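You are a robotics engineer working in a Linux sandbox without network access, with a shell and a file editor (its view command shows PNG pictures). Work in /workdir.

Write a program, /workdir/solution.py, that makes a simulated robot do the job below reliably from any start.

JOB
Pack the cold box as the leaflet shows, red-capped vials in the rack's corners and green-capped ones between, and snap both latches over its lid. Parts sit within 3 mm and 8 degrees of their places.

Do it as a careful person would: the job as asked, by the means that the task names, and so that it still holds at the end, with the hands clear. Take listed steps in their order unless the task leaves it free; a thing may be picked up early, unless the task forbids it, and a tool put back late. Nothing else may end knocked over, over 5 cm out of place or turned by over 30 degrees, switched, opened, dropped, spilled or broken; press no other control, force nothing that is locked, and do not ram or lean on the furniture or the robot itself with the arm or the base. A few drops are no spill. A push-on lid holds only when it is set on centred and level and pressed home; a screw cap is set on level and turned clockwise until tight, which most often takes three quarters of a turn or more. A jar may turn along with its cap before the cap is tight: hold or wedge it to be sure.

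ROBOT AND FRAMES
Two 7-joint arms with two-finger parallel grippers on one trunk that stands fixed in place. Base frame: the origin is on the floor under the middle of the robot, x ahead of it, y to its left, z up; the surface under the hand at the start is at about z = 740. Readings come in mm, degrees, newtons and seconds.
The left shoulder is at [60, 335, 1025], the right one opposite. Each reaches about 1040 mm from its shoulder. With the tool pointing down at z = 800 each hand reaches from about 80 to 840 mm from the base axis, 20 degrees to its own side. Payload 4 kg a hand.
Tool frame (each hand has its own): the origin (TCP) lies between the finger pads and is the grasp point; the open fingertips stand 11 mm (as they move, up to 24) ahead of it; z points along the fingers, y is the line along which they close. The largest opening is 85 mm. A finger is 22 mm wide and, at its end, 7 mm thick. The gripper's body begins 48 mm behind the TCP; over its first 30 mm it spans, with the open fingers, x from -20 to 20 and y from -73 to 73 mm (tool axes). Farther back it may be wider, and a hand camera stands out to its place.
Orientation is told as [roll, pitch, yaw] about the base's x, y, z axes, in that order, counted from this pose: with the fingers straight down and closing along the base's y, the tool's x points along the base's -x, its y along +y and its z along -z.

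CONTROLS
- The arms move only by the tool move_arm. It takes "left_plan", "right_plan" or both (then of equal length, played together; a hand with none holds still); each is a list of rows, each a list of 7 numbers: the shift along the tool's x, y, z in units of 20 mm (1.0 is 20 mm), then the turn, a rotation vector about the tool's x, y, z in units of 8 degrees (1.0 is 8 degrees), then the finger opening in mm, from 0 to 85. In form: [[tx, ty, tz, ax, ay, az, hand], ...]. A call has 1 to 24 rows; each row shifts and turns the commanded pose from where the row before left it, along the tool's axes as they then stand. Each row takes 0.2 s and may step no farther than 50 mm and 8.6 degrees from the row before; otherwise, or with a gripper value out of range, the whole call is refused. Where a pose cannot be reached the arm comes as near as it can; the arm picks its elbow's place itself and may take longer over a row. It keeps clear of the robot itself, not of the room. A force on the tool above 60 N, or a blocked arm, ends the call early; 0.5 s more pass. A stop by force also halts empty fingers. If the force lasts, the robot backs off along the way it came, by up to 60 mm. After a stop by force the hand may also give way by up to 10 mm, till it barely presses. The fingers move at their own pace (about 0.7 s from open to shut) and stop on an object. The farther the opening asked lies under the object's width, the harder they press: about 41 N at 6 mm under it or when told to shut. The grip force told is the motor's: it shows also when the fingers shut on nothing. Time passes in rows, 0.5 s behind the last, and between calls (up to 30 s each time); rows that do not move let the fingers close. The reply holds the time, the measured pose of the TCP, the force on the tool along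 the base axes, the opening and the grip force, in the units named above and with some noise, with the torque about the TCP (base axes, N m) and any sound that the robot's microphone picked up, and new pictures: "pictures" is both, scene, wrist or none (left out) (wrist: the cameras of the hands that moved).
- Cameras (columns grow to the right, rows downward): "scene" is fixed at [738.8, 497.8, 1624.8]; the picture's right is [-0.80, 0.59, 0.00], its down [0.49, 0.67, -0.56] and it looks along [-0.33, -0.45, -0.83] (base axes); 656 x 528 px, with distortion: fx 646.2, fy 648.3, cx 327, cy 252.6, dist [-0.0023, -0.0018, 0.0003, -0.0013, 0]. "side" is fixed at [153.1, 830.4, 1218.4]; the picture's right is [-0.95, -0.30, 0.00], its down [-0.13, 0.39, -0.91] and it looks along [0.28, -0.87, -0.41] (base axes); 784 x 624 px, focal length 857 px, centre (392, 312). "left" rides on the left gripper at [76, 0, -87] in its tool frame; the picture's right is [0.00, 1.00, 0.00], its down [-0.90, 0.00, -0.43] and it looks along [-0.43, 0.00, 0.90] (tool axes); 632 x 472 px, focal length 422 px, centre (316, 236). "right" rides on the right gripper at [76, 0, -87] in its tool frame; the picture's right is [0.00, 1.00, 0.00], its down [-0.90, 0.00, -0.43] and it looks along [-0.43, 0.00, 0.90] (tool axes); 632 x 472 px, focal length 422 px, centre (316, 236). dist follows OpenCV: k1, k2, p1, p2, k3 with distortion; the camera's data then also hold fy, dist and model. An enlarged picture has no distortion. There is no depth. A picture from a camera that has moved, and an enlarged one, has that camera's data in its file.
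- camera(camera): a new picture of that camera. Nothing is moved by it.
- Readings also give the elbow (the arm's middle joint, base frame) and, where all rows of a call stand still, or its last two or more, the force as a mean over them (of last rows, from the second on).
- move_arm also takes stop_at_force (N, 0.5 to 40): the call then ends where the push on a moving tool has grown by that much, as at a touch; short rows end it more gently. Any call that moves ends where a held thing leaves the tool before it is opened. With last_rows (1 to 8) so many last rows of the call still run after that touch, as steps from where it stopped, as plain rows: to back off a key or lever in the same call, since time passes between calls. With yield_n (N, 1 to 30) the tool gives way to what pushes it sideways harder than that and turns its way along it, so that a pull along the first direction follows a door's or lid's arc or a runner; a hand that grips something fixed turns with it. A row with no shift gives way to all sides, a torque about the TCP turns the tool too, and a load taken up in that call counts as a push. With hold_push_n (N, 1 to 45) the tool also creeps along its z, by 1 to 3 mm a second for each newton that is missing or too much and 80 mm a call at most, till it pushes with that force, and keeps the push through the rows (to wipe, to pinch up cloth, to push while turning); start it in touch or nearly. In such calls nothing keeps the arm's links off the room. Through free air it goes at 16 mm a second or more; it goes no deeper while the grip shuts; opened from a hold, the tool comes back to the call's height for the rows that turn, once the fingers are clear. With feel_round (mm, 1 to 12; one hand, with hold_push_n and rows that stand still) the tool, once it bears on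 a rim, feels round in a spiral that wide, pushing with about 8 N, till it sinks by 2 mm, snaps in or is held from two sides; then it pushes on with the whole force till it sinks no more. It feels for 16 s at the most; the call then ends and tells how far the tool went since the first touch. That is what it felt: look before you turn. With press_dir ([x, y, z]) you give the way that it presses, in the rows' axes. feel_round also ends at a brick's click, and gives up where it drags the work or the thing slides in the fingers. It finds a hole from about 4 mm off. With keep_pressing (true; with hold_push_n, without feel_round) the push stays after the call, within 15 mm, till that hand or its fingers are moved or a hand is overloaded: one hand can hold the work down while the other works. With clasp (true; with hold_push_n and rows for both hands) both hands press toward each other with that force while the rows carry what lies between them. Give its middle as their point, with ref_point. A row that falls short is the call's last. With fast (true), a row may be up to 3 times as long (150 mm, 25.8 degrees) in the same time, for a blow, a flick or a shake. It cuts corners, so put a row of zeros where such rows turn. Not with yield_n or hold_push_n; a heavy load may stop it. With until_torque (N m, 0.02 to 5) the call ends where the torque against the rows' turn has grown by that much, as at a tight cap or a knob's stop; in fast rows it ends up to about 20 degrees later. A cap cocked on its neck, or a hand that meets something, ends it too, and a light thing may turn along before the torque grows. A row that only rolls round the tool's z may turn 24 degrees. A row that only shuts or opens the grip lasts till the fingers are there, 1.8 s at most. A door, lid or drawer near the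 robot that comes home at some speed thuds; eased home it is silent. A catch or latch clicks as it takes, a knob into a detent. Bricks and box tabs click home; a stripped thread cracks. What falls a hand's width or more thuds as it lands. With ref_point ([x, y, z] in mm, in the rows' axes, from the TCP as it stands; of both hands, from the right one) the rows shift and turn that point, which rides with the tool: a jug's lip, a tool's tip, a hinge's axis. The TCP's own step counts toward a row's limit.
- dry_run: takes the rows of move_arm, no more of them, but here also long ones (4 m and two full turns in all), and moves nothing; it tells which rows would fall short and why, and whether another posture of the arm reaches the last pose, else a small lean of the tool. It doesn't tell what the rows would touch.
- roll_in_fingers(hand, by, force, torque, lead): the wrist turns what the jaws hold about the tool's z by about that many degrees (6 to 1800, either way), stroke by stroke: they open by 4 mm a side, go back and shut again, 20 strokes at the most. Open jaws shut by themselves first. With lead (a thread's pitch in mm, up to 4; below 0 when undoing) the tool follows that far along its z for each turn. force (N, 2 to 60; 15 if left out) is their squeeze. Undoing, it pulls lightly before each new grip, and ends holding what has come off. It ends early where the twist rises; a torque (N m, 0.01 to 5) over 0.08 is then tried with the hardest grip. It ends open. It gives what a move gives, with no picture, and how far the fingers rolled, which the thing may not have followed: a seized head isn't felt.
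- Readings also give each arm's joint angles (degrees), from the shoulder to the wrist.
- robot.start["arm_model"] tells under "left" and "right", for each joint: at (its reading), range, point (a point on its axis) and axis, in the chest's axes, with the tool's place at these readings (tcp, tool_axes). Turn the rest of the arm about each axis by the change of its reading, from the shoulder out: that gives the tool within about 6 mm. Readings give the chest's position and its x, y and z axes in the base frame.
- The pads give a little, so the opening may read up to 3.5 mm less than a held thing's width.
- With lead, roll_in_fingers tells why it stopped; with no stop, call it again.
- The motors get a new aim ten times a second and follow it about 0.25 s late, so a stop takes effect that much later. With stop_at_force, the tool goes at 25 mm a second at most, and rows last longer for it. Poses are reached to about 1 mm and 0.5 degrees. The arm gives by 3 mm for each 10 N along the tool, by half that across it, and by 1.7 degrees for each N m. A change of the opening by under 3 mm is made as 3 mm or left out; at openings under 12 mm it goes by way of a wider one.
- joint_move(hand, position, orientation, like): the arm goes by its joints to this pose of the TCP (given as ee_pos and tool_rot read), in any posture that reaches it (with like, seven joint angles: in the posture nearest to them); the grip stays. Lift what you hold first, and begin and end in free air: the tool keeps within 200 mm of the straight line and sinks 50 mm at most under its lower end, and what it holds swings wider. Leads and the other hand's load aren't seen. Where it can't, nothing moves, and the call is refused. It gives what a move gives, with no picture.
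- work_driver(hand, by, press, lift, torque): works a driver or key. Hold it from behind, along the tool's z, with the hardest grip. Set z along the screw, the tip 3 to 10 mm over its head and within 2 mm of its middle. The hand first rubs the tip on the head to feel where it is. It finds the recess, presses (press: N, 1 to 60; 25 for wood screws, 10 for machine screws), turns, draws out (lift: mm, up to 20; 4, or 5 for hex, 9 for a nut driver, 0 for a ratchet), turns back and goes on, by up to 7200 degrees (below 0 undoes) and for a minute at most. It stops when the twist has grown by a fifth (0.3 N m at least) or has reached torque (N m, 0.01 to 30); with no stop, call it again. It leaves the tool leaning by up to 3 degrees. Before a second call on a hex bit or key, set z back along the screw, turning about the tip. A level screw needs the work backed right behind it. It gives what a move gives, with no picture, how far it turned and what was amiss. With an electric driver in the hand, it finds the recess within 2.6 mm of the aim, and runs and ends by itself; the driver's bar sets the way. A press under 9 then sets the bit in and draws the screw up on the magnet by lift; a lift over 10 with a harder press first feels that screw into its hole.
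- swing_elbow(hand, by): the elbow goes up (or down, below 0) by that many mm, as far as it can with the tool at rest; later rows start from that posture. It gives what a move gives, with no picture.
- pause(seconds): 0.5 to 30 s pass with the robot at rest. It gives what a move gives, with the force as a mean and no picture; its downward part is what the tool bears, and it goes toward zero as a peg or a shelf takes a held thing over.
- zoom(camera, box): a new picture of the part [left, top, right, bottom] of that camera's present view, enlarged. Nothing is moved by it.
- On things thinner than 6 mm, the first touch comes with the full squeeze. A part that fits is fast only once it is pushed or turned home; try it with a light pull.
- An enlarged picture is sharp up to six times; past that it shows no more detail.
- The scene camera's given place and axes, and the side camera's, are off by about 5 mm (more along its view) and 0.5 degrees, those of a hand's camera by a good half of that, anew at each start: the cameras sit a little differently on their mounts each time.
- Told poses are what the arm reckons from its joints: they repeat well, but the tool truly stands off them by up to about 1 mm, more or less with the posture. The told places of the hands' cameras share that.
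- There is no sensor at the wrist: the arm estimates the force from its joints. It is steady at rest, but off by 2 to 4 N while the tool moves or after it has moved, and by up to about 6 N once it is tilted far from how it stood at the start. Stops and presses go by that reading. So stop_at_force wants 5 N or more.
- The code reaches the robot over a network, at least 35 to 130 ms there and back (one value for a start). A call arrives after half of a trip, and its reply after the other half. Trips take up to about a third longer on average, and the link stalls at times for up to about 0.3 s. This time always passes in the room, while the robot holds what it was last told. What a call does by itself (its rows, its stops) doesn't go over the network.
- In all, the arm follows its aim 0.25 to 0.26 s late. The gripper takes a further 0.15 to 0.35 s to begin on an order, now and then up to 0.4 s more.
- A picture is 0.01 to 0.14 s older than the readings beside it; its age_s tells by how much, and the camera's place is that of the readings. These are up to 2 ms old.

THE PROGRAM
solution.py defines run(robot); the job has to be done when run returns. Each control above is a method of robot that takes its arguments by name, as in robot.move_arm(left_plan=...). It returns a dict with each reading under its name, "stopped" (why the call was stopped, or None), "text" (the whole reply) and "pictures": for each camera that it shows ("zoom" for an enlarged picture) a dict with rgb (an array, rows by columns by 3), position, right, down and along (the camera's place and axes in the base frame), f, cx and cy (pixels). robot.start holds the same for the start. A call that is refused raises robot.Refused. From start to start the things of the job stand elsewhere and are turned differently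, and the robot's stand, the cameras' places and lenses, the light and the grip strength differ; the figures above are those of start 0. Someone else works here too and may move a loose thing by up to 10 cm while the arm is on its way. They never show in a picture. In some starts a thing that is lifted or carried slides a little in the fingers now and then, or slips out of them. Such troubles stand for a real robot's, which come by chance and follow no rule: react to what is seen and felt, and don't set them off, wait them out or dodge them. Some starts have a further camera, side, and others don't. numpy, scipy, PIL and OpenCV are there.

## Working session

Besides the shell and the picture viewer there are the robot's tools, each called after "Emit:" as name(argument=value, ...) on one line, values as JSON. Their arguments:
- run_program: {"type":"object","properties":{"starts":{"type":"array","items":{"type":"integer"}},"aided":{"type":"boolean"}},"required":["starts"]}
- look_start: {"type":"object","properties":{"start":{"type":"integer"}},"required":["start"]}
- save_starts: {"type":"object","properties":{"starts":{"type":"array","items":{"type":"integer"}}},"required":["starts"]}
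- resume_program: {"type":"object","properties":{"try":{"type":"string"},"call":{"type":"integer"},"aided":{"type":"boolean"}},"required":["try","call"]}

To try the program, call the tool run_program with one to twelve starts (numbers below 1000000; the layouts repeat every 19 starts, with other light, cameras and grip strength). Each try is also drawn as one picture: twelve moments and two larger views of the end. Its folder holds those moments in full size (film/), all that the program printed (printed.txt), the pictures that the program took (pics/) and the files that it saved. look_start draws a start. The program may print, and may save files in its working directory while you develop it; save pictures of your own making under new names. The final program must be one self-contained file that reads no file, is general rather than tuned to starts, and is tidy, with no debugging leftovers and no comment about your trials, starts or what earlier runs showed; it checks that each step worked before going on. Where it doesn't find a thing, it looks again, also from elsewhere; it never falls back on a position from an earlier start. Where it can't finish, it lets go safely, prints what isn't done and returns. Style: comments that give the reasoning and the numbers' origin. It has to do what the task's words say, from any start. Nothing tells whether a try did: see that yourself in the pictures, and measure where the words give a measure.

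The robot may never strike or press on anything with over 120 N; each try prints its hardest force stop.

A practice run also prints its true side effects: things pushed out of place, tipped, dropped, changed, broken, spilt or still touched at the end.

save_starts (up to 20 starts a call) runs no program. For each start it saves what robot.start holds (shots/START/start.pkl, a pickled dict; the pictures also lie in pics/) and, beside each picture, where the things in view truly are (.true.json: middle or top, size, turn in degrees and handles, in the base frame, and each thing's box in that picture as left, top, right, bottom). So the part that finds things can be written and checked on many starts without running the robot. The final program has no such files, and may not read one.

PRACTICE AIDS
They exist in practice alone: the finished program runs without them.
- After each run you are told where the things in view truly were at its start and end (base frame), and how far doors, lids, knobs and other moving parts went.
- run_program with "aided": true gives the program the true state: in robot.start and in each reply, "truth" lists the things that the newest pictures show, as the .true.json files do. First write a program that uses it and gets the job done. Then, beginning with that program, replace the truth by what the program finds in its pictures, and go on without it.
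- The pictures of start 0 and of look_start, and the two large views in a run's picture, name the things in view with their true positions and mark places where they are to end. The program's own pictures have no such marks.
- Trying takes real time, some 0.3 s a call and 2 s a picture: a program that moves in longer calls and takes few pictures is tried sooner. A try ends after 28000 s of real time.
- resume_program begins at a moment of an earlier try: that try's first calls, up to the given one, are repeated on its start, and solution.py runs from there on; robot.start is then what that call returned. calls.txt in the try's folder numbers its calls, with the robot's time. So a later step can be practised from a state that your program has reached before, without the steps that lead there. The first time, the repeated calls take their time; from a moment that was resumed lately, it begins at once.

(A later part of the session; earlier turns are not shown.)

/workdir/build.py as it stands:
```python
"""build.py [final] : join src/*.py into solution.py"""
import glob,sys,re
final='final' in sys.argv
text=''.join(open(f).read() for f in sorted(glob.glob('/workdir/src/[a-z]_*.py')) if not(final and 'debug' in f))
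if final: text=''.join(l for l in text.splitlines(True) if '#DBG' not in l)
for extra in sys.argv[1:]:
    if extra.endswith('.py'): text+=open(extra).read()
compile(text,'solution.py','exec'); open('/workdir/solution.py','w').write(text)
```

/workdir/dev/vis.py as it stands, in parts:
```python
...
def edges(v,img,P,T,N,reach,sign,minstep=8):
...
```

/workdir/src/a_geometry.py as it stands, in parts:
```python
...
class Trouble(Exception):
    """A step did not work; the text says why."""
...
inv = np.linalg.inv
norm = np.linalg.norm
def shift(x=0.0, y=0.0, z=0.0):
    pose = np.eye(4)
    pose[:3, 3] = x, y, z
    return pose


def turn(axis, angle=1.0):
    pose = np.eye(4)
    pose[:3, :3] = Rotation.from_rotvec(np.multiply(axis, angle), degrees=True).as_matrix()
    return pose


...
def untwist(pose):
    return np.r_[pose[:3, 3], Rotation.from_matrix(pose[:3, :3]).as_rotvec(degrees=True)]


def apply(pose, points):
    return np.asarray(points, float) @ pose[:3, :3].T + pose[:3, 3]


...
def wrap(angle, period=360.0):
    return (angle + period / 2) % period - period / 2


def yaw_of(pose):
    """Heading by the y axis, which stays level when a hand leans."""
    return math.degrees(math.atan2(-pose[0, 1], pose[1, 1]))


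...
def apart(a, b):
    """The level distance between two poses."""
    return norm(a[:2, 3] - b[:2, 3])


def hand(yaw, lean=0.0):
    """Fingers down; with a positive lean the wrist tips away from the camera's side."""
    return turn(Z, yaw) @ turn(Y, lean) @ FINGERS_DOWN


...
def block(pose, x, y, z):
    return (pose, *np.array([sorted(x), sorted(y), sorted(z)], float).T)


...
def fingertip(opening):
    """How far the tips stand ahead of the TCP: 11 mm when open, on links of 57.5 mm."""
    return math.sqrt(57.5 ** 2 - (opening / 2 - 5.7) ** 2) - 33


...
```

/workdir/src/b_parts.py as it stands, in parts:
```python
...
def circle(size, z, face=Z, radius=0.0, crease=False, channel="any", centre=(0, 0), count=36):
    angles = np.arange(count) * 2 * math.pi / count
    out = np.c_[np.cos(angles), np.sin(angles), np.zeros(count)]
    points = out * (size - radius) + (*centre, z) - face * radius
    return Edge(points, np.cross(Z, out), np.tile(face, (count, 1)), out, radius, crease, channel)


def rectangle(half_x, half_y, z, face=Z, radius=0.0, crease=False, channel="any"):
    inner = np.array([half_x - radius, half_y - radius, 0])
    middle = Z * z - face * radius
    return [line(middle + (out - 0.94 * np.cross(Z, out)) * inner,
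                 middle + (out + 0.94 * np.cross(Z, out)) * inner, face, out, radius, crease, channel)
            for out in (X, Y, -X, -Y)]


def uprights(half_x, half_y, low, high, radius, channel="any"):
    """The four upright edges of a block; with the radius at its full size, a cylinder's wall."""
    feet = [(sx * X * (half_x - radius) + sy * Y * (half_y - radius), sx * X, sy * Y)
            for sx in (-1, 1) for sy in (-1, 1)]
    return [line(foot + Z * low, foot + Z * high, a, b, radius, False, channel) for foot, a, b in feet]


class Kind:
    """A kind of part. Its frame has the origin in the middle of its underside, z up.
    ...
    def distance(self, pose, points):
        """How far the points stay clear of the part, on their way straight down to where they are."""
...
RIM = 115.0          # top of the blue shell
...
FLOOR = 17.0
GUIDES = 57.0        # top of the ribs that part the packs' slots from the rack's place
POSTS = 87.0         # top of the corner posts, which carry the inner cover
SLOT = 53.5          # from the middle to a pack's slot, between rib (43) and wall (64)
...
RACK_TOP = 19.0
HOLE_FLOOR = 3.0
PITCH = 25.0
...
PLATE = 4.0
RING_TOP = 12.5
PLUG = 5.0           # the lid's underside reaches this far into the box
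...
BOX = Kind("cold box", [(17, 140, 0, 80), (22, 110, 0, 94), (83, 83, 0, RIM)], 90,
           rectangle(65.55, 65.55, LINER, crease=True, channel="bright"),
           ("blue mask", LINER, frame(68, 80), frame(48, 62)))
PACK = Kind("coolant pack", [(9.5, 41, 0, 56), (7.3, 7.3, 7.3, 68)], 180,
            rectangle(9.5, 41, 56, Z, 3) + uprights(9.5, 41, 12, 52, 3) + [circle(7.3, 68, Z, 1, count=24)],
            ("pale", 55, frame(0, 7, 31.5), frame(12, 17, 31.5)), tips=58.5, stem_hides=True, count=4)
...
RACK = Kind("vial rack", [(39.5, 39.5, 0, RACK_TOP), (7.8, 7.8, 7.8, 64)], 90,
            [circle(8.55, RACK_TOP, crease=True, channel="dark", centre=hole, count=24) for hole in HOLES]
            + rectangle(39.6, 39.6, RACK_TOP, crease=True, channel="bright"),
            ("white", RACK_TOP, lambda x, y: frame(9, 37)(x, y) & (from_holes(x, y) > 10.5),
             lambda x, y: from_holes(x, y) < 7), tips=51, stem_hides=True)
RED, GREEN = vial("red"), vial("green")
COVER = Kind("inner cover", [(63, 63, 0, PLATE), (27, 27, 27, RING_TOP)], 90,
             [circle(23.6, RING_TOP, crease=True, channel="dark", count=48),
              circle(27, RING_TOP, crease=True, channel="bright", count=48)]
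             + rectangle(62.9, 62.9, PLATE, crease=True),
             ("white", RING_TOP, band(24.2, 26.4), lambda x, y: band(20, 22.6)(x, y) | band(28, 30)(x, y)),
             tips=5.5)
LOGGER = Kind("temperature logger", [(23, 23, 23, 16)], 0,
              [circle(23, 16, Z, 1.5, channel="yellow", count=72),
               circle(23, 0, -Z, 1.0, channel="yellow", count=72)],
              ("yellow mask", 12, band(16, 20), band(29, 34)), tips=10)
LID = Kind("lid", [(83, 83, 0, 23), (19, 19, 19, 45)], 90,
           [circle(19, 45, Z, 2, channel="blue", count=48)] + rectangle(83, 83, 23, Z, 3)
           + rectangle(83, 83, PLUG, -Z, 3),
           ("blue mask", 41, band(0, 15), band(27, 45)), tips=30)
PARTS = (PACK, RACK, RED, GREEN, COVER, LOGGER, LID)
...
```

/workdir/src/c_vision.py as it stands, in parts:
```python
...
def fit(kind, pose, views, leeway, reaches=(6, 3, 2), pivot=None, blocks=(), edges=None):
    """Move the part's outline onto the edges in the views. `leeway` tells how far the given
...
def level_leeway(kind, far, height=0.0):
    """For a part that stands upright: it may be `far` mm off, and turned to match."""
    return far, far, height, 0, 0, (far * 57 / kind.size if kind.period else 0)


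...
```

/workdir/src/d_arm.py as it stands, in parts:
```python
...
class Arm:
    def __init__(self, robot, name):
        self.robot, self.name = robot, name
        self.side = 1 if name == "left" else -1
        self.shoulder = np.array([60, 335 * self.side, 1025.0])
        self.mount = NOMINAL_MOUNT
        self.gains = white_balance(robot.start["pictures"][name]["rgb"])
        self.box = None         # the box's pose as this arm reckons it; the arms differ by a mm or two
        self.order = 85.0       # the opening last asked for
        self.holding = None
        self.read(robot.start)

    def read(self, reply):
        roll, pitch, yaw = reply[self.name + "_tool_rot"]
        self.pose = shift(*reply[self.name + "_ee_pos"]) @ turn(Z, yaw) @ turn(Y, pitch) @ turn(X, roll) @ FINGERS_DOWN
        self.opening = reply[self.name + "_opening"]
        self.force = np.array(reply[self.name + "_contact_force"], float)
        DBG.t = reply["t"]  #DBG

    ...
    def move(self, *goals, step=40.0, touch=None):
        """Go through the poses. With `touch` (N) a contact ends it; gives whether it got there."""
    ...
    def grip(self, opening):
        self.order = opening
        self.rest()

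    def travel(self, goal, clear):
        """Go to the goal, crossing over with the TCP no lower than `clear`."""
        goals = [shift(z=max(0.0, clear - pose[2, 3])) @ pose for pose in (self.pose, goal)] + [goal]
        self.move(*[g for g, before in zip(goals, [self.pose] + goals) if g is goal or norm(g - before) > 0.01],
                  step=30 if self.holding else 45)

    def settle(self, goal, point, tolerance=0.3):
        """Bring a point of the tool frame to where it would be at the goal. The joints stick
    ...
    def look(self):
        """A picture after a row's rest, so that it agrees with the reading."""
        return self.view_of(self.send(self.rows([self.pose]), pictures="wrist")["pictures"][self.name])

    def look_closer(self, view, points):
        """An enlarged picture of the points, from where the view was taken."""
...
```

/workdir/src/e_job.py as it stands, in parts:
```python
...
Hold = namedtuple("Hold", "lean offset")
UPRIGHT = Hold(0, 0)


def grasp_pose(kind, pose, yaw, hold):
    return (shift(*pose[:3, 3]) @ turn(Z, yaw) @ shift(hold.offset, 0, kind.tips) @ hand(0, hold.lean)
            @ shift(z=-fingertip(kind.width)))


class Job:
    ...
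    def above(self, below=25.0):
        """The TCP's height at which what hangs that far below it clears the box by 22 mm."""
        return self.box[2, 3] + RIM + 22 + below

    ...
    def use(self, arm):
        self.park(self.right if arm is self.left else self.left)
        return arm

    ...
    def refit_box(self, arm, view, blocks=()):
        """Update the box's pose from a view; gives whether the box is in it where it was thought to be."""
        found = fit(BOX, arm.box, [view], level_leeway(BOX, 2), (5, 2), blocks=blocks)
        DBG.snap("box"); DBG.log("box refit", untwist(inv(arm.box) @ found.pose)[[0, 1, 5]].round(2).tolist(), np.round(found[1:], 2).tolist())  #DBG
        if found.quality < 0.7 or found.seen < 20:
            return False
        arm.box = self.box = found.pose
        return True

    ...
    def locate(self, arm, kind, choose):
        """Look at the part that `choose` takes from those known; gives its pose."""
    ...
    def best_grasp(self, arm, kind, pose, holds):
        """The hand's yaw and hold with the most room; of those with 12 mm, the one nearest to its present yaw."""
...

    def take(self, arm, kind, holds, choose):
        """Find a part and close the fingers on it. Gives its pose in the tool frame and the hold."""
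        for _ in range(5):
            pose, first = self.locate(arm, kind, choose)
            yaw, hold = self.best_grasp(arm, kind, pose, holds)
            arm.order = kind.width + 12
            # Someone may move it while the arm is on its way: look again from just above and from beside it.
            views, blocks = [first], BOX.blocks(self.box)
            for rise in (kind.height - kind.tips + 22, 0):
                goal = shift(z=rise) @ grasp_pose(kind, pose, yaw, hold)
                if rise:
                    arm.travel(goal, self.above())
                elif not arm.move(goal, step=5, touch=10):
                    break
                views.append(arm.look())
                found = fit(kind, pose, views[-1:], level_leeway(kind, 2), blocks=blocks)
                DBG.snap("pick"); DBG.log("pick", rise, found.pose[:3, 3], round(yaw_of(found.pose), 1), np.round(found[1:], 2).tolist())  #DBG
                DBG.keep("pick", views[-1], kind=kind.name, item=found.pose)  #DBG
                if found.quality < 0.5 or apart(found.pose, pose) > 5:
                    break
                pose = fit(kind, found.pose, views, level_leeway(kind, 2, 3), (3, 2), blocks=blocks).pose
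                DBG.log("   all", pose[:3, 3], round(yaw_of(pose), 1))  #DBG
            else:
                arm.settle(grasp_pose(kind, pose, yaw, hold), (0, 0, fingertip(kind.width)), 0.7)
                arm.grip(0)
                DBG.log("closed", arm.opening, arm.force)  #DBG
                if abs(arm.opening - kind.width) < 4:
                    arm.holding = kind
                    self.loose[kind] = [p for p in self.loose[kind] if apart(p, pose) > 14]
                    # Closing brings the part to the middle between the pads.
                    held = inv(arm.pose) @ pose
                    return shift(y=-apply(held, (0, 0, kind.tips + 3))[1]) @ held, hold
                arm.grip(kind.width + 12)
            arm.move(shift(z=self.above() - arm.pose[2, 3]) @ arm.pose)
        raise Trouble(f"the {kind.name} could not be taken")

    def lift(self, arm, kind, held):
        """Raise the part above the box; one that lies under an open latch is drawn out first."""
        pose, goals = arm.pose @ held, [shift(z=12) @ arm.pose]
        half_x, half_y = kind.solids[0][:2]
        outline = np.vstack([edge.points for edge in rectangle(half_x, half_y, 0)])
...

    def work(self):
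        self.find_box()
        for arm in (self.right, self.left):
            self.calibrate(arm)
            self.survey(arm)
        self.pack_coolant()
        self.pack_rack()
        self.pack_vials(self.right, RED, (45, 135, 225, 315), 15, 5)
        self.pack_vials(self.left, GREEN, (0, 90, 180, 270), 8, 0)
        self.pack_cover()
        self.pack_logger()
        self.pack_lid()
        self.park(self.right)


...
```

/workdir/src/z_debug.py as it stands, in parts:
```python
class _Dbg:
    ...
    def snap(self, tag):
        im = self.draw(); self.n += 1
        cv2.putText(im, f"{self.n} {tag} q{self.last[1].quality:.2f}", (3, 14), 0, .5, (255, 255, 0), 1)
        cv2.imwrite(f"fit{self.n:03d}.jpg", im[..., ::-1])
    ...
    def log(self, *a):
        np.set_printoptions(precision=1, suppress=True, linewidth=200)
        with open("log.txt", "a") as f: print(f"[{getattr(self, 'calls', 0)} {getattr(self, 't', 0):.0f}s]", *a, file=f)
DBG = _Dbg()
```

View /tmp/m.png

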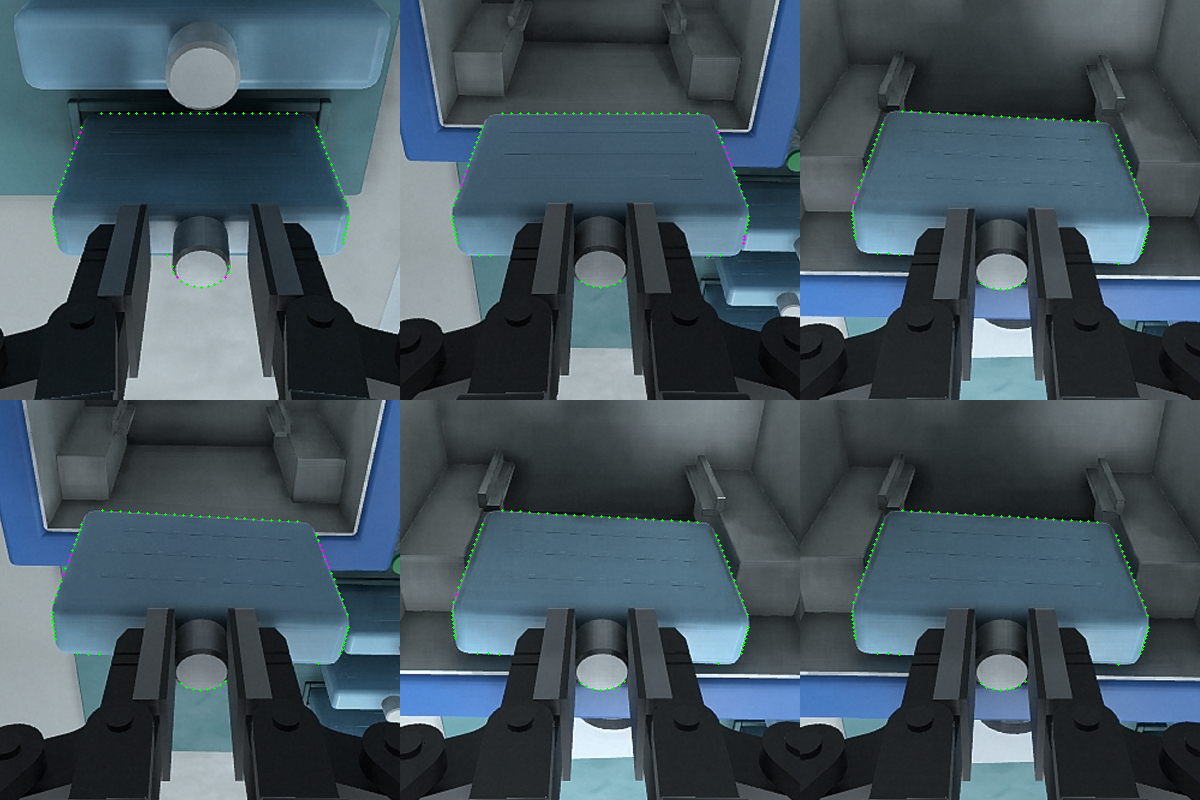

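```bash
cd /workdir; python3 - <<'E'
import re
p='src/b_parts.py'; s=open(p).read()
s=s.replace('''PACK = Kind("coolant pack", [(9.5, 41, 0, 56), (7.3, 7.3, 7.3, 68)], 180,
            rectangle(9.5, 41, 56, Z, 3) + uprights(9.5, 41, 12, 52, 3) + [circle(7.3, 68, Z, 1, count=24)],''','''PACK = Kind("coolant pack", [(9.5, 41, 0, 56.2), (7.4, 7.4, 7.4, 68)], 180,
            rectangle(9.5, 41, 56.2, Z, 4.2) + uprights(9.5, 41, 8, 51, 4.2) + rectangle(9.5, 41, 0, -Z, 4.2)
            + [circle(7.4, 68, Z, 1, count=24)],''')
open(p,'w').write(s)

p='src/d_arm.py'; s=open(p).read()
s=s.replace('''        self.holding = None
        self.read(robot.start)
''','''        self.holding = None     # the kind of part in the fingers
        self.held = None        # its pose in the tool frame
        self.read(robot.start)

    @property
    def load(self):
        """The pose of the part in the fingers."""
        return self.pose @ self.held
''')
open(p,'w').write(s)

p='src/e_job.py'; s=open(p).read()
a=s.index('    def take(self'); b=s.index('    def work(self)')
new='''    def take(self, arm, kind, holds, choose):
        """Find a part and close the fingers on it. Gives the hold."""
        for _ in range(5):
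            pose, first = self.locate(arm, kind, choose)
            yaw, hold = self.best_grasp(arm, kind, pose, holds)
            arm.order = kind.width + 12
            # Someone may move it while the arm is on its way: look again from just above and from beside it.
            views, blocks = [first], BOX.blocks(self.box)
            for rise in (kind.height - kind.tips + 22, 0):
                goal = shift(z=rise) @ grasp_pose(kind, pose, yaw, hold)
                if rise:
                    arm.travel(goal, self.above())
                elif not arm.move(goal, step=5, touch=10):
                    break
                views.append(arm.look())
                found = fit(kind, pose, views[-1:], level_leeway(kind, 2), blocks=blocks)
                DBG.snap("pick"); DBG.log("pick", rise, found.pose[:3, 3], round(yaw_of(found.pose), 1), np.round(found[1:], 2).tolist())  #DBG
                DBG.keep("pick", views[-1], kind=kind.name, item=found.pose)  #DBG
                if found.quality < 0.5 or apart(found.pose, pose) > 5:
                    break
                pose = fit(kind, found.pose, views, level_leeway(kind, 2, 3), (3, 2), blocks=blocks).pose
                DBG.log("   all", pose[:3, 3], round(yaw_of(pose), 1))  #DBG
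            else:
                arm.settle(grasp_pose(kind, pose, yaw, hold), (0, 0, fingertip(kind.width)), 0.7)
                arm.grip(0)
                DBG.log("closed", arm.opening, arm.force)  #DBG
                if abs(arm.opening - kind.width) < 4:
                    self.loose[kind] = [p for p in self.loose[kind] if apart(p, pose) > 14]
                    # Closing has brought the part to the middle between the pads; it still stands upright.
                    held = inv(arm.pose) @ pose
                    arm.holding, arm.held = kind, shift(y=-apply(held, (0, 0, kind.tips + 3))[1]) @ held
                    view = arm.look()
                    found = fit(kind, arm.load, [view], level_leeway(kind, 1), (4, 2), blocks=blocks)
                    DBG.snap("closed"); DBG.log("grasped", untwist(inv(arm.load) @ found.pose), np.round(found[1:], 2).tolist())  #DBG
                    arm.held = inv(arm.pose) @ found.pose
                    self.keep(arm, view, "grasped")  #DBG
                    return hold
                arm.grip(kind.width + 12)
            arm.move(shift(z=self.above() - arm.pose[2, 3]) @ arm.pose)
        raise Trouble(f"the {kind.name} could not be taken")

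    def lift(self, arm):
        """Raise the part above the box; one that lies under an open latch is drawn out first."""
        goals = [shift(z=12) @ arm.pose]
        if arm.holding in (COVER, LID):
            outline = apply(arm.load, np.vstack([edge.points for edge in rectangle(*arm.holding.solids[0][:2], 0)]))
            away = self.box[:3, 1] * np.sign(apply(inv(self.box), arm.load[:3, 3])[1])
            way = next(d for d in range(0, 120, 4) if BOX.distance(self.box, outline + d * away) > 8)
            goals += [shift(*(way * away)) @ goals[0]] * (way > 0)
        arm.move(*goals, step=8)
        arm.move(shift(z=self.above(0) - arm.load[2, 3]) @ arm.pose, step=25)

    def keep(self, arm, view, tag):  #DBG
        kind = arm.holding  #DBG
        DBG.keep(tag, view, kind=kind.name, held=arm.held, box=arm.box, packed={k.name: v for k, v in self.packed.items()})  #DBG
        if kind in (RED, GREEN, LOGGER):  #DBG
            pts = apply(arm.load, [(a * (kind.size + 8), b * (kind.size + 8), z) for a in (-1, 1) for b in (-1, 1) for z in (-4, kind.height + 2)])  #DBG
            DBG.keep(tag + "z", arm.look_closer(view, pts), kind=kind.name, held=arm.held, box=arm.box, packed={k.name: v for k, v in self.packed.items()})  #DBG

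    # ------------------------------------------------------------ putting it in

    def contents(self, arm, but=None):
        """Blocks for what hides things inside the box: its walls, what is packed and what the arm holds."""
        blocks = [block(arm.box @ turn(Z, yaw), (63.5, 83), (-83, 83), (0, RIM)) for yaw in range(0, 360, 90)]
        blocks += [b for kind in PARTS if kind is not but for pose in self.packed[kind] for b in kind.blocks(arm.box @ pose)]
        return blocks + (arm.holding.blocks(arm.load) if arm.holding else [])

    def check_load(self, arm, view):
        """See how the part lies in the fingers now. Between the pads it can slide two ways and turn two ways."""
        kind = arm.holding
        found = fit(kind, arm.load, [view], (3, 0.4, 3, 0.5, 4, 4), pivot=arm.pose @ shift(z=fingertip(kind.width) - 4))
        DBG.snap("load"); DBG.log("load", untwist(inv(arm.load) @ found.pose), np.round(found[1:], 2).tolist(), arm.opening)  #DBG
        if found.quality > 0.6 and kind not in (RED, GREEN, LOGGER):
            arm.held = inv(arm.pose) @ found.pose

    def seat_of(self, arm, place, yaw, view=None):
        """Where the held part belongs, turned so that the hand comes nearest to this yaw.
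        The rack and the cover have play in the box, so with a view they are measured anew."""
        base = arm.box
        if place.base:
            base = arm.box @ self.packed[place.base][0]
        if place.base and view:
            found = fit(place.base, base, [view], level_leeway(place.base, 1.5, 0.7), (5, 3, 2),
                        blocks=self.contents(arm, place.base), edges=COVER.edges[:2] if place.base is COVER else None)
            DBG.snap("base"); DBG.log("base", untwist(inv(arm.box) @ found.pose)[[0, 1, 2, 5]].round(2).tolist(), np.round(found[1:], 2).tolist())  #DBG
            if found.quality > 0.6:
                base = found.pose
                self.packed[place.base][0] = inv(arm.box) @ base
        seat = base @ place.seat
        lacking, period = wrap(yaw - yaw_of(seat @ inv(arm.held))), arm.holding.period
        return seat @ turn(Z, lacking - wrap(lacking, period) if period else lacking)

    def lower(self, arm, place, yaw):
        """Let the part down to its seat, lining it up 4 mm above each narrow gap; gives whether it got there."""
        seat = self.seat_of(arm, place, yaw)
        for height, aside in place.gaps:
            def goal():
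                return shift(*(arm.box[:3, :3] @ place.seat[:3, 0] * aside + Z * (height + 4))) @ seat @ inv(arm.held)

            if not arm.move(goal(), step=5, touch=8):
                return False
            if height == place.gaps[-1][0]:
                view = arm.look()
                self.keep(arm, view, "gap")  #DBG
                self.check_load(arm, view)
                seat = self.seat_of(arm, place, yaw, view)
            arm.settle(goal(), arm.held[:3, 3])
        arm.move(shift(z=seat[2, 3] + place.short - arm.load[2, 3]) @ arm.pose, step=3, touch=7)
        DBG.log("lowered", untwist(inv(seat) @ arm.load), arm.force)  #DBG
        return arm.load[2, 3] - seat[2, 3] < place.short + 2

    def let_go(self, arm):
        kind, arm.holding = arm.holding, None
        arm.grip(kind.width + 4.5)
        arm.move(shift(z=15) @ arm.pose, shift(z=max(30, self.above() - arm.pose[2, 3])) @ arm.pose, step=25)

    def put(self, arm, place, yaw):
        kind = arm.holding
        self.lift(arm)
        for _ in range(3):
            seat = self.seat_of(arm, place, yaw)
            hover = shift(z=self.above(0) - seat[2, 3]) @ seat @ inv(arm.held)
            # Cover and lid hide the box from above it, so they look at it from half their width away.
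            arm.travel(hover @ shift(-1.1 * kind.solids[0][0] * (kind in (COVER, LID))), hover[2, 3])
            view = arm.look()
            self.keep(arm, view, "hover")  #DBG
            self.check_load(arm, view)
            self.refit_box(arm, view, kind.blocks(arm.load))
            seat = self.seat_of(arm, place, yaw, view)
            if kind in (COVER, LID):
                arm.move(shift(z=self.above(0) - seat[2, 3]) @ seat @ inv(arm.held), step=25)
            if self.lower(arm, place, yaw):
                self.keep(arm, arm.look(), "seated")  #DBG
                self.packed[kind].append(inv(arm.box) @ self.seat_of(arm, place, yaw))
                self.let_go(arm)
                return
            self.keep(arm, arm.look(), "blocked")  #DBG
            arm.move(shift(z=hover[2, 3] - arm.pose[2, 3]) @ arm.pose, step=15)
        raise Trouble(f"the {kind.name} did not go in")

    # ------------------------------------------------------------ the steps

    def holds_for(self, arm, outward, lean, offset):
        """The two ways to lean toward the box's middle over a place that lies in the direction `outward`."""
        ways = {Hold(lean, offset): outward + 180, Hold(-lean, -offset): outward}
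        return {hold: yaw for hold, yaw in ways.items() if -15 < arm.side * arm.yaw(hand(yaw)) < 235}

    def pack_coolant(self):
        arm = self.use(self.left)
        for outward in (90, 0, 180, 270):
            holds = self.holds_for(arm, yaw_of(self.box) + outward, 8, 4)
            hold = self.take(arm, PACK, holds, lambda poses: min(poses, key=lambda p: norm(p[:3, 3] - arm.shoulder)))
            # Keep off the wall at the rim; past the ribs, keep to it, since it can only guide.
            gaps = (RIM - FLOOR, -2), (POSTS - FLOOR, 0), (GUIDES - FLOOR, 0.4)
            self.put(arm, Place(None, turn(Z, outward) @ shift(SLOT, 0, FLOOR), gaps, -0.5), holds[hold])

    def pack_rack(self):
        arm = self.use(self.left)
        self.take(arm, RACK, [UPRIGHT], lambda poses: poses[0])
        self.put(arm, Place(None, shift(z=FLOOR), ((PACK.height, 0), (GUIDES - FLOOR, 0)), -0.5), 90)

    def pack_vials(self, arm, kind, directions, lean, offset):
        self.use(arm)
        for outward in directions:
            holds = self.holds_for(arm, yaw_of(self.box) + outward, lean, offset)
            hold = self.take(arm, kind, holds, lambda poses: max(poses, key=lambda p: apart(p, self.box)))
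            x, y = PITCH * np.round(turn(Z, outward - yaw_of(self.packed[RACK][0]))[:2, 0])
            self.put(arm, Place(RACK, shift(x, y, HOLE_FLOOR), ((RACK_TOP - HOLE_FLOOR, 0),), 5), holds[hold])

    def pack_cover(self):
        arm = self.use(self.left)
        self.take(arm, COVER, [UPRIGHT], lambda poses: poses[0])
        self.put(arm, Place(None, shift(z=POSTS), ((RIM - POSTS, 0),), -0.5), 90)

    def pack_logger(self):
        arm = self.use(self.right)
        self.take(arm, LOGGER, [UPRIGHT], lambda poses: poses[0])
        self.put(arm, Place(COVER, shift(z=PLATE), ((RING_TOP - PLATE, 0),), -0.5), -90)

    def pack_lid(self):
        arm = self.use(self.right)
        self.take(arm, LID, [UPRIGHT], lambda poses: poses[0])
        self.put(arm, Place(None, shift(z=RIM - PLUG), ((PLUG, 0),), -0.5), -90)

'''
s=s[:a]+new+s[b:]
s=s.replace('''UPRIGHT = Hold(0, 0)
''','''UPRIGHT = Hold(0, 0)
# Where a part goes. base: the packed part that carries it (None: the box); seat: its pose on that;
# gaps: the heights above the seat at which the way narrows, each with how far to keep outward there;
# short: how far above the seat it is let go.
Place = namedtuple("Place", "base seat gaps short")
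''')
s=s.replace("found = fit(BOX, arm.box, [view], level_leeway(BOX, 2), (5, 2), blocks=blocks)","found = fit(BOX, arm.box, [view], level_leeway(BOX, 2, 1), (5, 2), blocks=blocks)")
s=s.replace("untwist(inv(arm.box) @ found.pose)[[0, 1, 5]].round(2).tolist(), np.round(found[1:], 2).tolist())  #DBG\n        if found.quality < 0.7","untwist(inv(arm.box) @ found.pose)[[0, 1, 2, 5]].round(2).tolist(), np.round(found[1:], 2).tolist())  #DBG\n        if found.quality < 0.7")
open(p,'w').write(s)
E
python3 build.py && echo ok
```

```text
ok
```

Emit:
run_program(starts=[0])

```text
start 0: the program ran to its end; ended at 642 s after 479 calls; force stops 0; side effects: none; picture: runs/010_start0/film.png
truly, at the start (base frame, mm): blue cold box middle [525.0, 16.0, 805.0], turned -89.0 degrees; coolant pack middle [385.0, 355.0, 782.0], turned 1.0 degrees; coolant pack middle [385.0, 302.0, 782.0], turned 1.0 degrees; coolant pack middle [386.0, 249.0, 782.0], turned 1.0 degrees; coolant pack middle [386.0, 196.0, 782.0], turned 1.0 degrees; white vial rack middle [367.0, 15.0, 780.0], turned -89.0 degrees; red-capped vial middle [402.0, -59.0, 767.0], turned -27.0 degrees; green-capped vial middle [397.0, 100.0, 767.0], turned -139.0 degrees; red-capped vial middle [417.0, -123.0, 767.0], turned -167.0 degrees; green-capped vial middle [397.0, 145.0, 767.0], turned -99.0 degrees; green-capped vial middle [352.0, 100.0, 767.0], turned -59.0 degrees; red-capped vial middle [354.0, -70.0, 767.0], turned -59.0 degrees; green-capped vial middle [364.0, 158.0, 767.0], turned 104.0 degrees; red-capped vial middle [370.0, -117.0, 767.0], turned 44.0 degrees; grey inner cover middle [511.0, 210.0, 754.0], turned 94.0 degrees; yellow temperature logger middle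 [350.0, -269.0, 756.0], turned 99.0 degrees
truly, at the end (base frame, mm): blue cold box middle [525.0, 16.0, 805.0], turned -89.0 degrees; coolant pack middle [524.0, 71.0, 798.0], turned 1.0 degrees; coolant pack middle [579.0, 16.0, 798.0], turned 90.0 degrees; coolant pack middle [471.0, 16.0, 798.0], turned -89.0 degrees; coolant pack middle [526.0, -37.0, 798.0], turned 1.0 degrees; white vial rack middle [526.0, 16.0, 796.0], turned 0.0 degrees; red-capped vial middle [551.0, -9.0, 787.0], turned -130.0 degrees; green-capped vial middle [526.0, -9.0, 787.0], turned -171.0 degrees; red-capped vial middle [501.0, -10.0, 787.0], turned 73.0 degrees; green-capped vial middle [501.0, 16.0, 787.0], turned 170.0 degrees; green-capped vial middle [525.0, 41.0, 787.0], turned -27.0 degrees; red-capped vial middle [500.0, 41.0, 787.0], turned -18.0 degrees; green-capped vial middle [551.0, 16.0, 787.0], turned 152.0 degrees; red-capped vial middle [551.0, 42.0, 787.0], turned 0.0 degrees; grey inner cover middle [525.0, 17.0, 841.0], turned 90.0 degrees; yellow temperature logger middle [525.0, 17.0, 847.0], turned 99.0 degrees
```

```bash
cd /workdir; cat runs/010_start0/log.txt | grep -v -e survey -e "   all" | cut -c1-150 | sed 's/np.float64//g' | head -150
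```

```text
[0 0s] box [532.2  19.5 751.9] 0.9550007443665932 (1.0, 96, (1.2166782231755426))
[10 22s] mount right [1.3, 1.98, -0.01, 0.34, -0.22, 0.44, -0.51, -0.64, 0.0, -0.52, 0.01] [0.1, 0.27] [525.3  16.1 748. ]
[24 54s] mount left [-0.27, 0.56, -3.65, 0.33, -0.12, 0.31, 1.6, 0.54, -0.12, -0.32, -0.01] [0.09, 0.2] [525.2  16.2 747.9]
[30 71s] grasp coolant pack [384.8 355.  748.7] -89.4 ((25.78254312275459), (90.61817325563726), Hold(lean=-8, offset=-4))
[32 76s] pick 31.5 [384.9 354.2 748.7] -89.0 [0.72, 71.0, 0.13]
[34 79s] pick 0 [384.7 354.9 747.9] -89.7 [0.9, 72.0, 0.13]
[35 80s] settled 1 [0.5 0.4 0.6] [-0.  -0.1 -0.2]
[36 81s] closed 14.7 [ 1.2 -1.   1.2]
[37 82s] grasped [-0.1 -0.2  0.   0.  -0.   0.1] [0.9, 70.0, 0.12]
[41 89s] load [ 0.5  0.1  0.5  0.2 -0.3 -0.1] [0.88, 69.0, 0.25] 14.7
[41 89s] box refit [-0.34, -0.2, -0.07, 0.0] [1.0, 38.0, 0.33]
[44 92s] settled 2 [-0.2  0.2 -0.5] [-0.4  0.1  0.1]
[55 102s] settled 9 [-0.3 -0.3  0.4] [0. 0. 0.]
[57 104s] load [ 0.   0.   0.2 -0.   0.2  0. ] [0.92, 72.0, 0.25] 14.7
[60 106s] settled 3 [ 0.  -0.1 -0.3] [0.  0.2 0. ]
[61 110s] lowered [-0.2 -0.2 -0.1  0.1  0.1  0. ] [ 0.7 -1.   1.6]
[66 117s] grasp coolant pack [385.3 302.  748.4] -89.3 ((36.52801244514589), (90.65085431995621), Hold(lean=8, offset=4))
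[68 121s] pick 31.5 [385.3 302.  748.4] -89.3 [0.93, 83.0, 0.12]
[70 124s] pick 0 [385.5 302.  748.8] -89.3 [0.93, 76.0, 0.1]
[71 124s] settled 1 [ 0.2 -0.3 -0.5] [-0.2 -0.1  0. ]
[72 126s] closed 14.7 [0.2 1.3 1.3]
[73 126s] grasped [-0.1 -0.2  0.   0.   0.   0.1] [0.95, 76.0, 0.1]
[77 133s] load [0.2 0.4 0.5 0.2 0.1 0. ] [0.92, 74.0, 0.24] 14.7
[77 133s] box refit [0.41, -0.13, 0.03, 0.0] [1.0, 43.0, 0.21]
[79 136s] settled 1 [ 0.1  0.3 -0.1] [ 0.  -0.1  0.2]
[82 139s] settled 2 [-0.2 -0.  -0.6] [ 0.  -0.1  0.2]
[84 142s] load [ 0.  -0.3 -0.7 -0.1 -0.2  0.4] [0.42, 34.0, 0.28] 14.7
[84 142s] settled 0 [0.1 0.1 0.5] [ 0.  -0.1  0.2]
[85 145s] lowered [ 0.5 -0.   0.3  0.1 -0.2  0.2] [-1.6 -1.4 -1. ]
[90 153s] grasp coolant pack [385.7 248.8 749.1] -89.2 ((36.43647660032181), (90.75187806827061), Hold(lean=8, offset=4))
[92 157s] pick 31.5 [385.7 248.6 749.1] -89.4 [0.92, 81.0, 0.12]
[94 160s] pick 0 [385.9 248.5 748.8] -89.4 [0.93, 76.0, 0.1]
[94 160s] settled 0 [-0.6  0.1 -0.4] [ 0.   0.1 -0.1]
[95 161s] closed 14.7 [ 0.1  0.3 -0.4]
[96 162s] grasped [-0.1 -0.2  0.   0.   0.  -0.1] [0.88, 70.0, 0.11]
[100 168s] load [ 0.2 -0.1  0.9 -0.   0.3 -0. ] [0.98, 78.0, 0.24] 14.7
[100 168s] box refit [0.06, 0.42, 0.15, 0.04] [1.0, 42.0, 0.21]
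[102 171s] settled 1 [ 0.1  0.  -0.3] [0.2 0.1 0.1]
[105 174s] settled 2 [-0.2 -0.1 -0.5] [-0.2 -0.2  0.1]
[107 177s] load [ 0.4  0.  -1.1 -0.  -0.8 -0.2] [0.42, 34.0, 0.26] 14.7
[117 184s] settled 9 [-0.6 -0.   0.1] [-0.2 -0.2  0.1]
[118 188s] lowered [ 1.6 -0.1  0.7  0.1 -0.2  0.1] [ 0.6 -1.  -0.7]
[123 196s] grasp coolant pack [386.3 195.6 748.8] -89.3 ((24.71038318336548), (90.68765412723693), Hold(lean=8, offset=4))
[125 200s] pick 31.5 [386.3 195.8 748.8] -89.4 [0.97, 86.0, 0.11]
[127 203s] pick 0 [386.2 195.4 749.3] -89.3 [0.93, 75.0, 0.11]
[129 204s] settled 2 [ 0.2  0.  -0.2] [-0.1 -0.2 -0.1]
[130 206s] closed 14.7 [-0.1  0.6 -1.6]
[131 206s] grasped [-0.  -0.2  0.  -0.   0.  -0.1] [0.88, 70.0, 0.11]
[135 213s] load [0.1 0.2 0.8 0.1 0.3 0.1] [0.89, 71.0, 0.26] 14.7
[135 213s] box refit [-0.33, 0.3, -0.26, 0.02] [1.0, 43.0, 0.21]
[146 222s] settled 9 [-0.9 -0.2  0.6] [-0.1  0.3 -0.1]
[148 224s] settled 1 [ 0.1  0.2 -0.6] [-0.2 -0.4 -0.1]
[150 227s] load [-2.7 -0.2 -1.3 -0.1  2.4 -0.1] [0.41, 33.0, 0.29] 14.7
[150 227s] settled 0 [ 0.  -0.1  0.5] [ 0.1 -0.1  0.3]
[151 231s] lowered [ 0.9  0.9  1.   0.1 -0.2  0.3] [-1.3  0.3  1.6]
[156 237s] grasp vial rack [367.   14.7 748.3] 0.6 ((14.756263489817059), np.int64(45), Hold(lean=0, offset=0))
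[158 241s] pick 35 [367.1  14.6 748.3] 0.6 [1.0, 241.0, 0.06]
[160 244s] pick 0 [366.9  14.7 748.3] 0.6 [1.0, 194.0, 0.06]
[160 244s] settled 0 [0.1 0.4 0.2] [ 0.  -0.1 -0.1]
[161 246s] closed 15.6 [-1.   0.4  0.1]
[162 246s] grasped [-0.2  0.2  0.   0.   0.   0. ] [1.0, 195.0, 0.06]
[166 253s] load [ 0.1  0.1 -0.2  0.   0.   0. ] [0.99, 193.0, 0.2] 15.6
[166 253s] box refit [0.11, -0.6, 0.17, -0.04] [1.0, 58.0, 0.11]
[167 256s] settled 0 [-0.   0.   0.3] [-0.3  0.   0.1]
[169 258s] load [-0. -0.  0. -0.  0.  0.] [1.0, 195.0, 0.2] 15.6
[174 262s] settled 5 [ 0.  -0.3 -0.3] [ 0.3 -0.1 -0.3]
[175 266s] lowered [-0.2 -0.  -0.5  0.   0.2 -0.3] [1.  0.8 1.2]
[181 275s] grasp red-capped vial [ 369.7 -117.4  748.5] -0.0 ((11.972588125192253), np.int64(270), Hold(lean=15, offset=5))
[183 278s] pick 30 [ 369.6 -117.7  748.5] -0.0 [1.0, 36.0, 0.14]
[185 281s] pick 0 [ 369.8 -117.7  749. ] -0.0 [0.92, 33.0, 0.15]
[186 282s] settled 1 [ 0.2 -0.   0.6] [-0.1 -0.2 -0.1]
[187 283s] closed 14.7 [ 0.5 -1.2  0.2]
[188 284s] grasped [ 0.4 -0.1  0.  -0.   0.   0. ] [0.85, 17.0, 0.23]
[194 290s] load [-0.  -0.2 -4.1  1.6 -0.3  1. ] [0.95, 20.0, 0.88] 14.7
[194 290s] box refit [-0.36, -0.05, -0.14, 0.03] [1.0, 51.0, 0.13]
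[194 290s] base [0.42, 0.38, 17.11, 89.53] [0.77, 110.0, 0.18]
[197 296s] load [-0.  -1.  -1.6  0.2 -0.2  0.7] [0.52, 11.0, 1.36] 14.7
[197 296s] base [0.09, 0.89, 17.29, 90.44] [0.48, 31.0, 0.25]
[200 298s] settled 3 [-0.3 -0.1  0.2] [-0.1  0.   0.1]
[201 300s] lowered [-0.5 -0.   4.4  0.   0.1  0.1] [ 1.5 -1.4 -0.8]
[207 306s] grasp red-capped vial [354.3 -70.6 748.3] -0.0 ((15.304209126566274), np.int64(270), Hold(lean=15, offset=5))
[209 309s] pick 30 [354.  -70.9 748.3] -0.0 [1.0, 36.0, 0.14]
[211 312s] pick 0 [354.3 -71.  748.6] -0.0 [1.0, 36.0, 0.13]
[211 312s] settled 0 [-0.1 -0.2  0.2] [-0.   0.1  0.4]
[212 313s] closed 14.7 [ 2.  -1.  -1.8]
[213 314s] grasped [ 0.3 -0.2  0.   0.  -0.   0. ] [0.95, 20.0, 0.24]
[219 319s] load [-0.1  0.3 -4.8  2.  -0.1  0.5] [1.0, 20.0, 0.9] 14.7
[219 319s] box refit [0.44, -0.32, 0.1, -0.02] [1.0, 50.0, 0.13]
[219 319s] base [-0.54, 0.3, 17.12, 89.74] [0.8, 109.0, 0.18]
[222 325s] load [-0.  -0.2 -5.9  2.2  0.  -0.1] [1.0, 20.0, 0.97] 14.7
[222 325s] base [-1.07, 0.02, 17.72, 89.87] [0.68, 27.0, 0.38]
[225 327s] settled 3 [-0.2 -0.1  0.4] [ 0.  -0.  -0.1]
[226 329s] lowered [ 0.2 -0.2  5.   0.  -0.  -0.1] [ 0.7 -0.2 -1.9]
[232 336s] grasp red-capped vial [ 416.5 -122.8  748.7] -0.0 ((12.318495055547316), np.int64(345), Hold(lean=-15, offset=-5))
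[234 341s] pick 30 [ 416.6 -122.9  748.7] -0.0 [1.0, 36.0, 0.16]
[236 344s] pick 0 [ 416.5 -122.8  748.7] -0.0 [0.83, 30.0, 0.18]
[236 344s] settled 0 [-0.3 -0.4  0.3] [0.2 0.2 0.3]
[237 345s] closed 14.7 [ 2.9 -1.6 -1.7]
[238 346s] grasped [ 0.3 -0.1  0.   0.   0.   0. ] [1.0, 20.0, 0.29]
[244 354s] load [-0.3  0.1 -0.9  0.4  2.4  0.8] [1.0, 21.0, 1.54] 14.7
[244 354s] box refit [-0.01, 0.23, 0.18, -0.01] [1.0, 57.0, 0.11]
[244 354s] base [-0.18, 0.26, 16.82, 90.0] [0.86, 163.0, 0.15]
[247 359s] load [-0.7  0.1 -0.2  0.4  2.2  0.5] [1.0, 20.0, 1.54] 14.7
[247 359s] base [-0.63, -0.19, 16.09, 89.99] [0.75, 118.0, 0.11]
[253 364s] settled 6 [ 0.3 -0.1  0.5] [-0.1  0.  -0.1]
[254 366s] lowered [-0.4  0.4  4.6 -0.1  0.  -0.1] [ 0.6  0.9 -1. ]
[260 373s] grasp red-capped vial [401.8 -59.4 747.4] -0.0 ((14.550105116897305), np.int64(240), Hold(lean=15, offset=5))
[262 376s] pick 30 [401.5 -59.7 747.4] -0.0 [1.0, 36.0, 0.14]
[264 378s] pick 0 [402.1 -59.2 748.4] -0.0 [0.74, 26.0, 0.15]
[265 379s] settled 1 [ 0.4  0.  -0.3] [ 0.2 -0.1  0.1]
[266 381s] closed 14.7 [ 1.1 -0.9 -0.5]
[267 381s] grasped [-0.1  0.   0.   0.  -0.   0. ] [0.82, 18.0, 0.25]
[273 388s] load [-0.2 -0.5 -1.5 -0.   0.3 -0.8] [0.86, 18.0, 0.83] 14.7
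[273 388s] box refit [-0.27, 0.65, -0.03, -0.01] [1.0, 50.0, 0.13]
[273 388s] base [-0.06, -0.53, 16.69, 90.02] [0.57, 59.0, 0.23]
[276 394s] load [-0.5 -0.9 -4.1  0.7 -0.5  0.2] [0.91, 20.0, 0.85] 14.7
[276 394s] base [0.77, -0.19, 16.07, 89.94] [0.71, 20.0, 1.5]
[282 399s] settled 6 [ 0.3  0.2 -0.1] [-0.1 -0.2  0. ]
[283 401s] lowered [-0.1 -1.1  4.6  0.2 -0.1  0. ] [ 3.2 -0.8 -1.6]
[290 413s] grasp green-capped vial [363.7 157.6 747.3] -0.0 ((13.765566080506979), np.int64(135), Hold(lean=8, offset=0))
[292 416s] pick 30 [363.3 157.8 747.3] -0.0 [0.97, 35.0, 0.15]
[294 419s] pick 0 [363.4 157.6 748.1] -0.0 [0.83, 30.0, 0.13]
[294 419s] settled 0 [-0.1  0.   0.5] [-0.   0.3  0. ]
[295 420s] closed 14.7 [-0.5 -0.8  0.9]
[296 421s] grasped [ 0. -0.  0.  0. -0. -0.] [0.05, 1.0, 1.05]
[302 427s] load [-0.1 -0.1 -0.5 -0.3 -0.3 -0.3] [0.55, 11.0, 1.33] 14.7
[302 427s] box refit [-0.01, 0.09, 0.16, -0.02] [1.0, 58.0, 0.13]
[302 427s] base [-0.22, 0.31, 16.34, 89.88] [0.97, 105.0, 0.2]
[305 433s] load [-0.  -0.   0.1 -0.  -0.  -0. ] [0.1, 2.0, 1.91] 14.7
[305 433s] base [-0.22, -0.02, 16.09, 89.78] [1.0, 15.0, 1.51]
[306 434s] settled 1 [-0.   0.3  0.5] [ 0.2  0.  -0.1]
[307 435s] lowered [ 0.  -0.6  5.2 -0.1  0.1 -0.1] [-3.3 -0.7 -0.8]
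[313 445s] grasp green-capped vial [352.4  99.5 746.7] -0.0 ((11.892651659817783), np.int64(60), Hold(lean=-8, offset=0))
[315 449s] pick 30 [352.7 100.5 746.7] -0.0 [0.97, 35.0, 0.15]
[317 451s] pick 0 [352.2  99.9 748. ] -0.0 [0.53, 19.0, 0.21]
[318 452s] settled 1 [-0.2 -0.2  0.4] [-0.2  0.1 -0.3]
[319 454s] closed 14.7 [1.  0.4 0.4]
[320 454s] grasped [-0.1  0.2  0.   0.   0.   0. ] [0.23, 5.0, 0.62]
[326 460s] load [ 0.1  0.3  0.1  0.4 -0.3  0.2] [0.6, 12.0, 1.52] 14.7
[326 460s] box refit [0.23, 0.11, -0.05, -0.04] [1.0, 54.0, 0.24]
[326 460s] base [0.19, 0.15, 15.92, 90.0] [0.96, 108.0, 0.17]
[329 466s] load [-0.   0.1  0.   0.  -0.   0.1] [0.3, 6.0, 1.68] 14.7
[329 466s] base [-0.18, 0.26, 16.0, 89.95] [0.8, 53.0, 0.17]
[336 471s] settled 7 [-0.2 -0.1  0.7] [ 0.1 -0.2 -0. ]
[337 473s] lowered [-0.1  0.1  5.8 -0.1  0.1 -0.1] [ 0.1  0.1 -0.8]
[343 480s] grasp green-capped vial [396.7 144.9 746.7] -0.0 ((26.7653223814987), np.int64(90), Hold(lean=8, offset=0))
[345 483s] pick 30 [396.7 146.  746.7] -0.0 [0.94, 34.0, 0.14]
[347 485s] pick 0 [396.6 144.6 749.1] -0.0 [0.72, 26.0, 0.15]
[348 486s] settled 1 [-0.1  0.1  0.4] [-0.   0.3  0.2]
[349 487s] closed 14.7 [ 0.2 -1.   0.7]
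```

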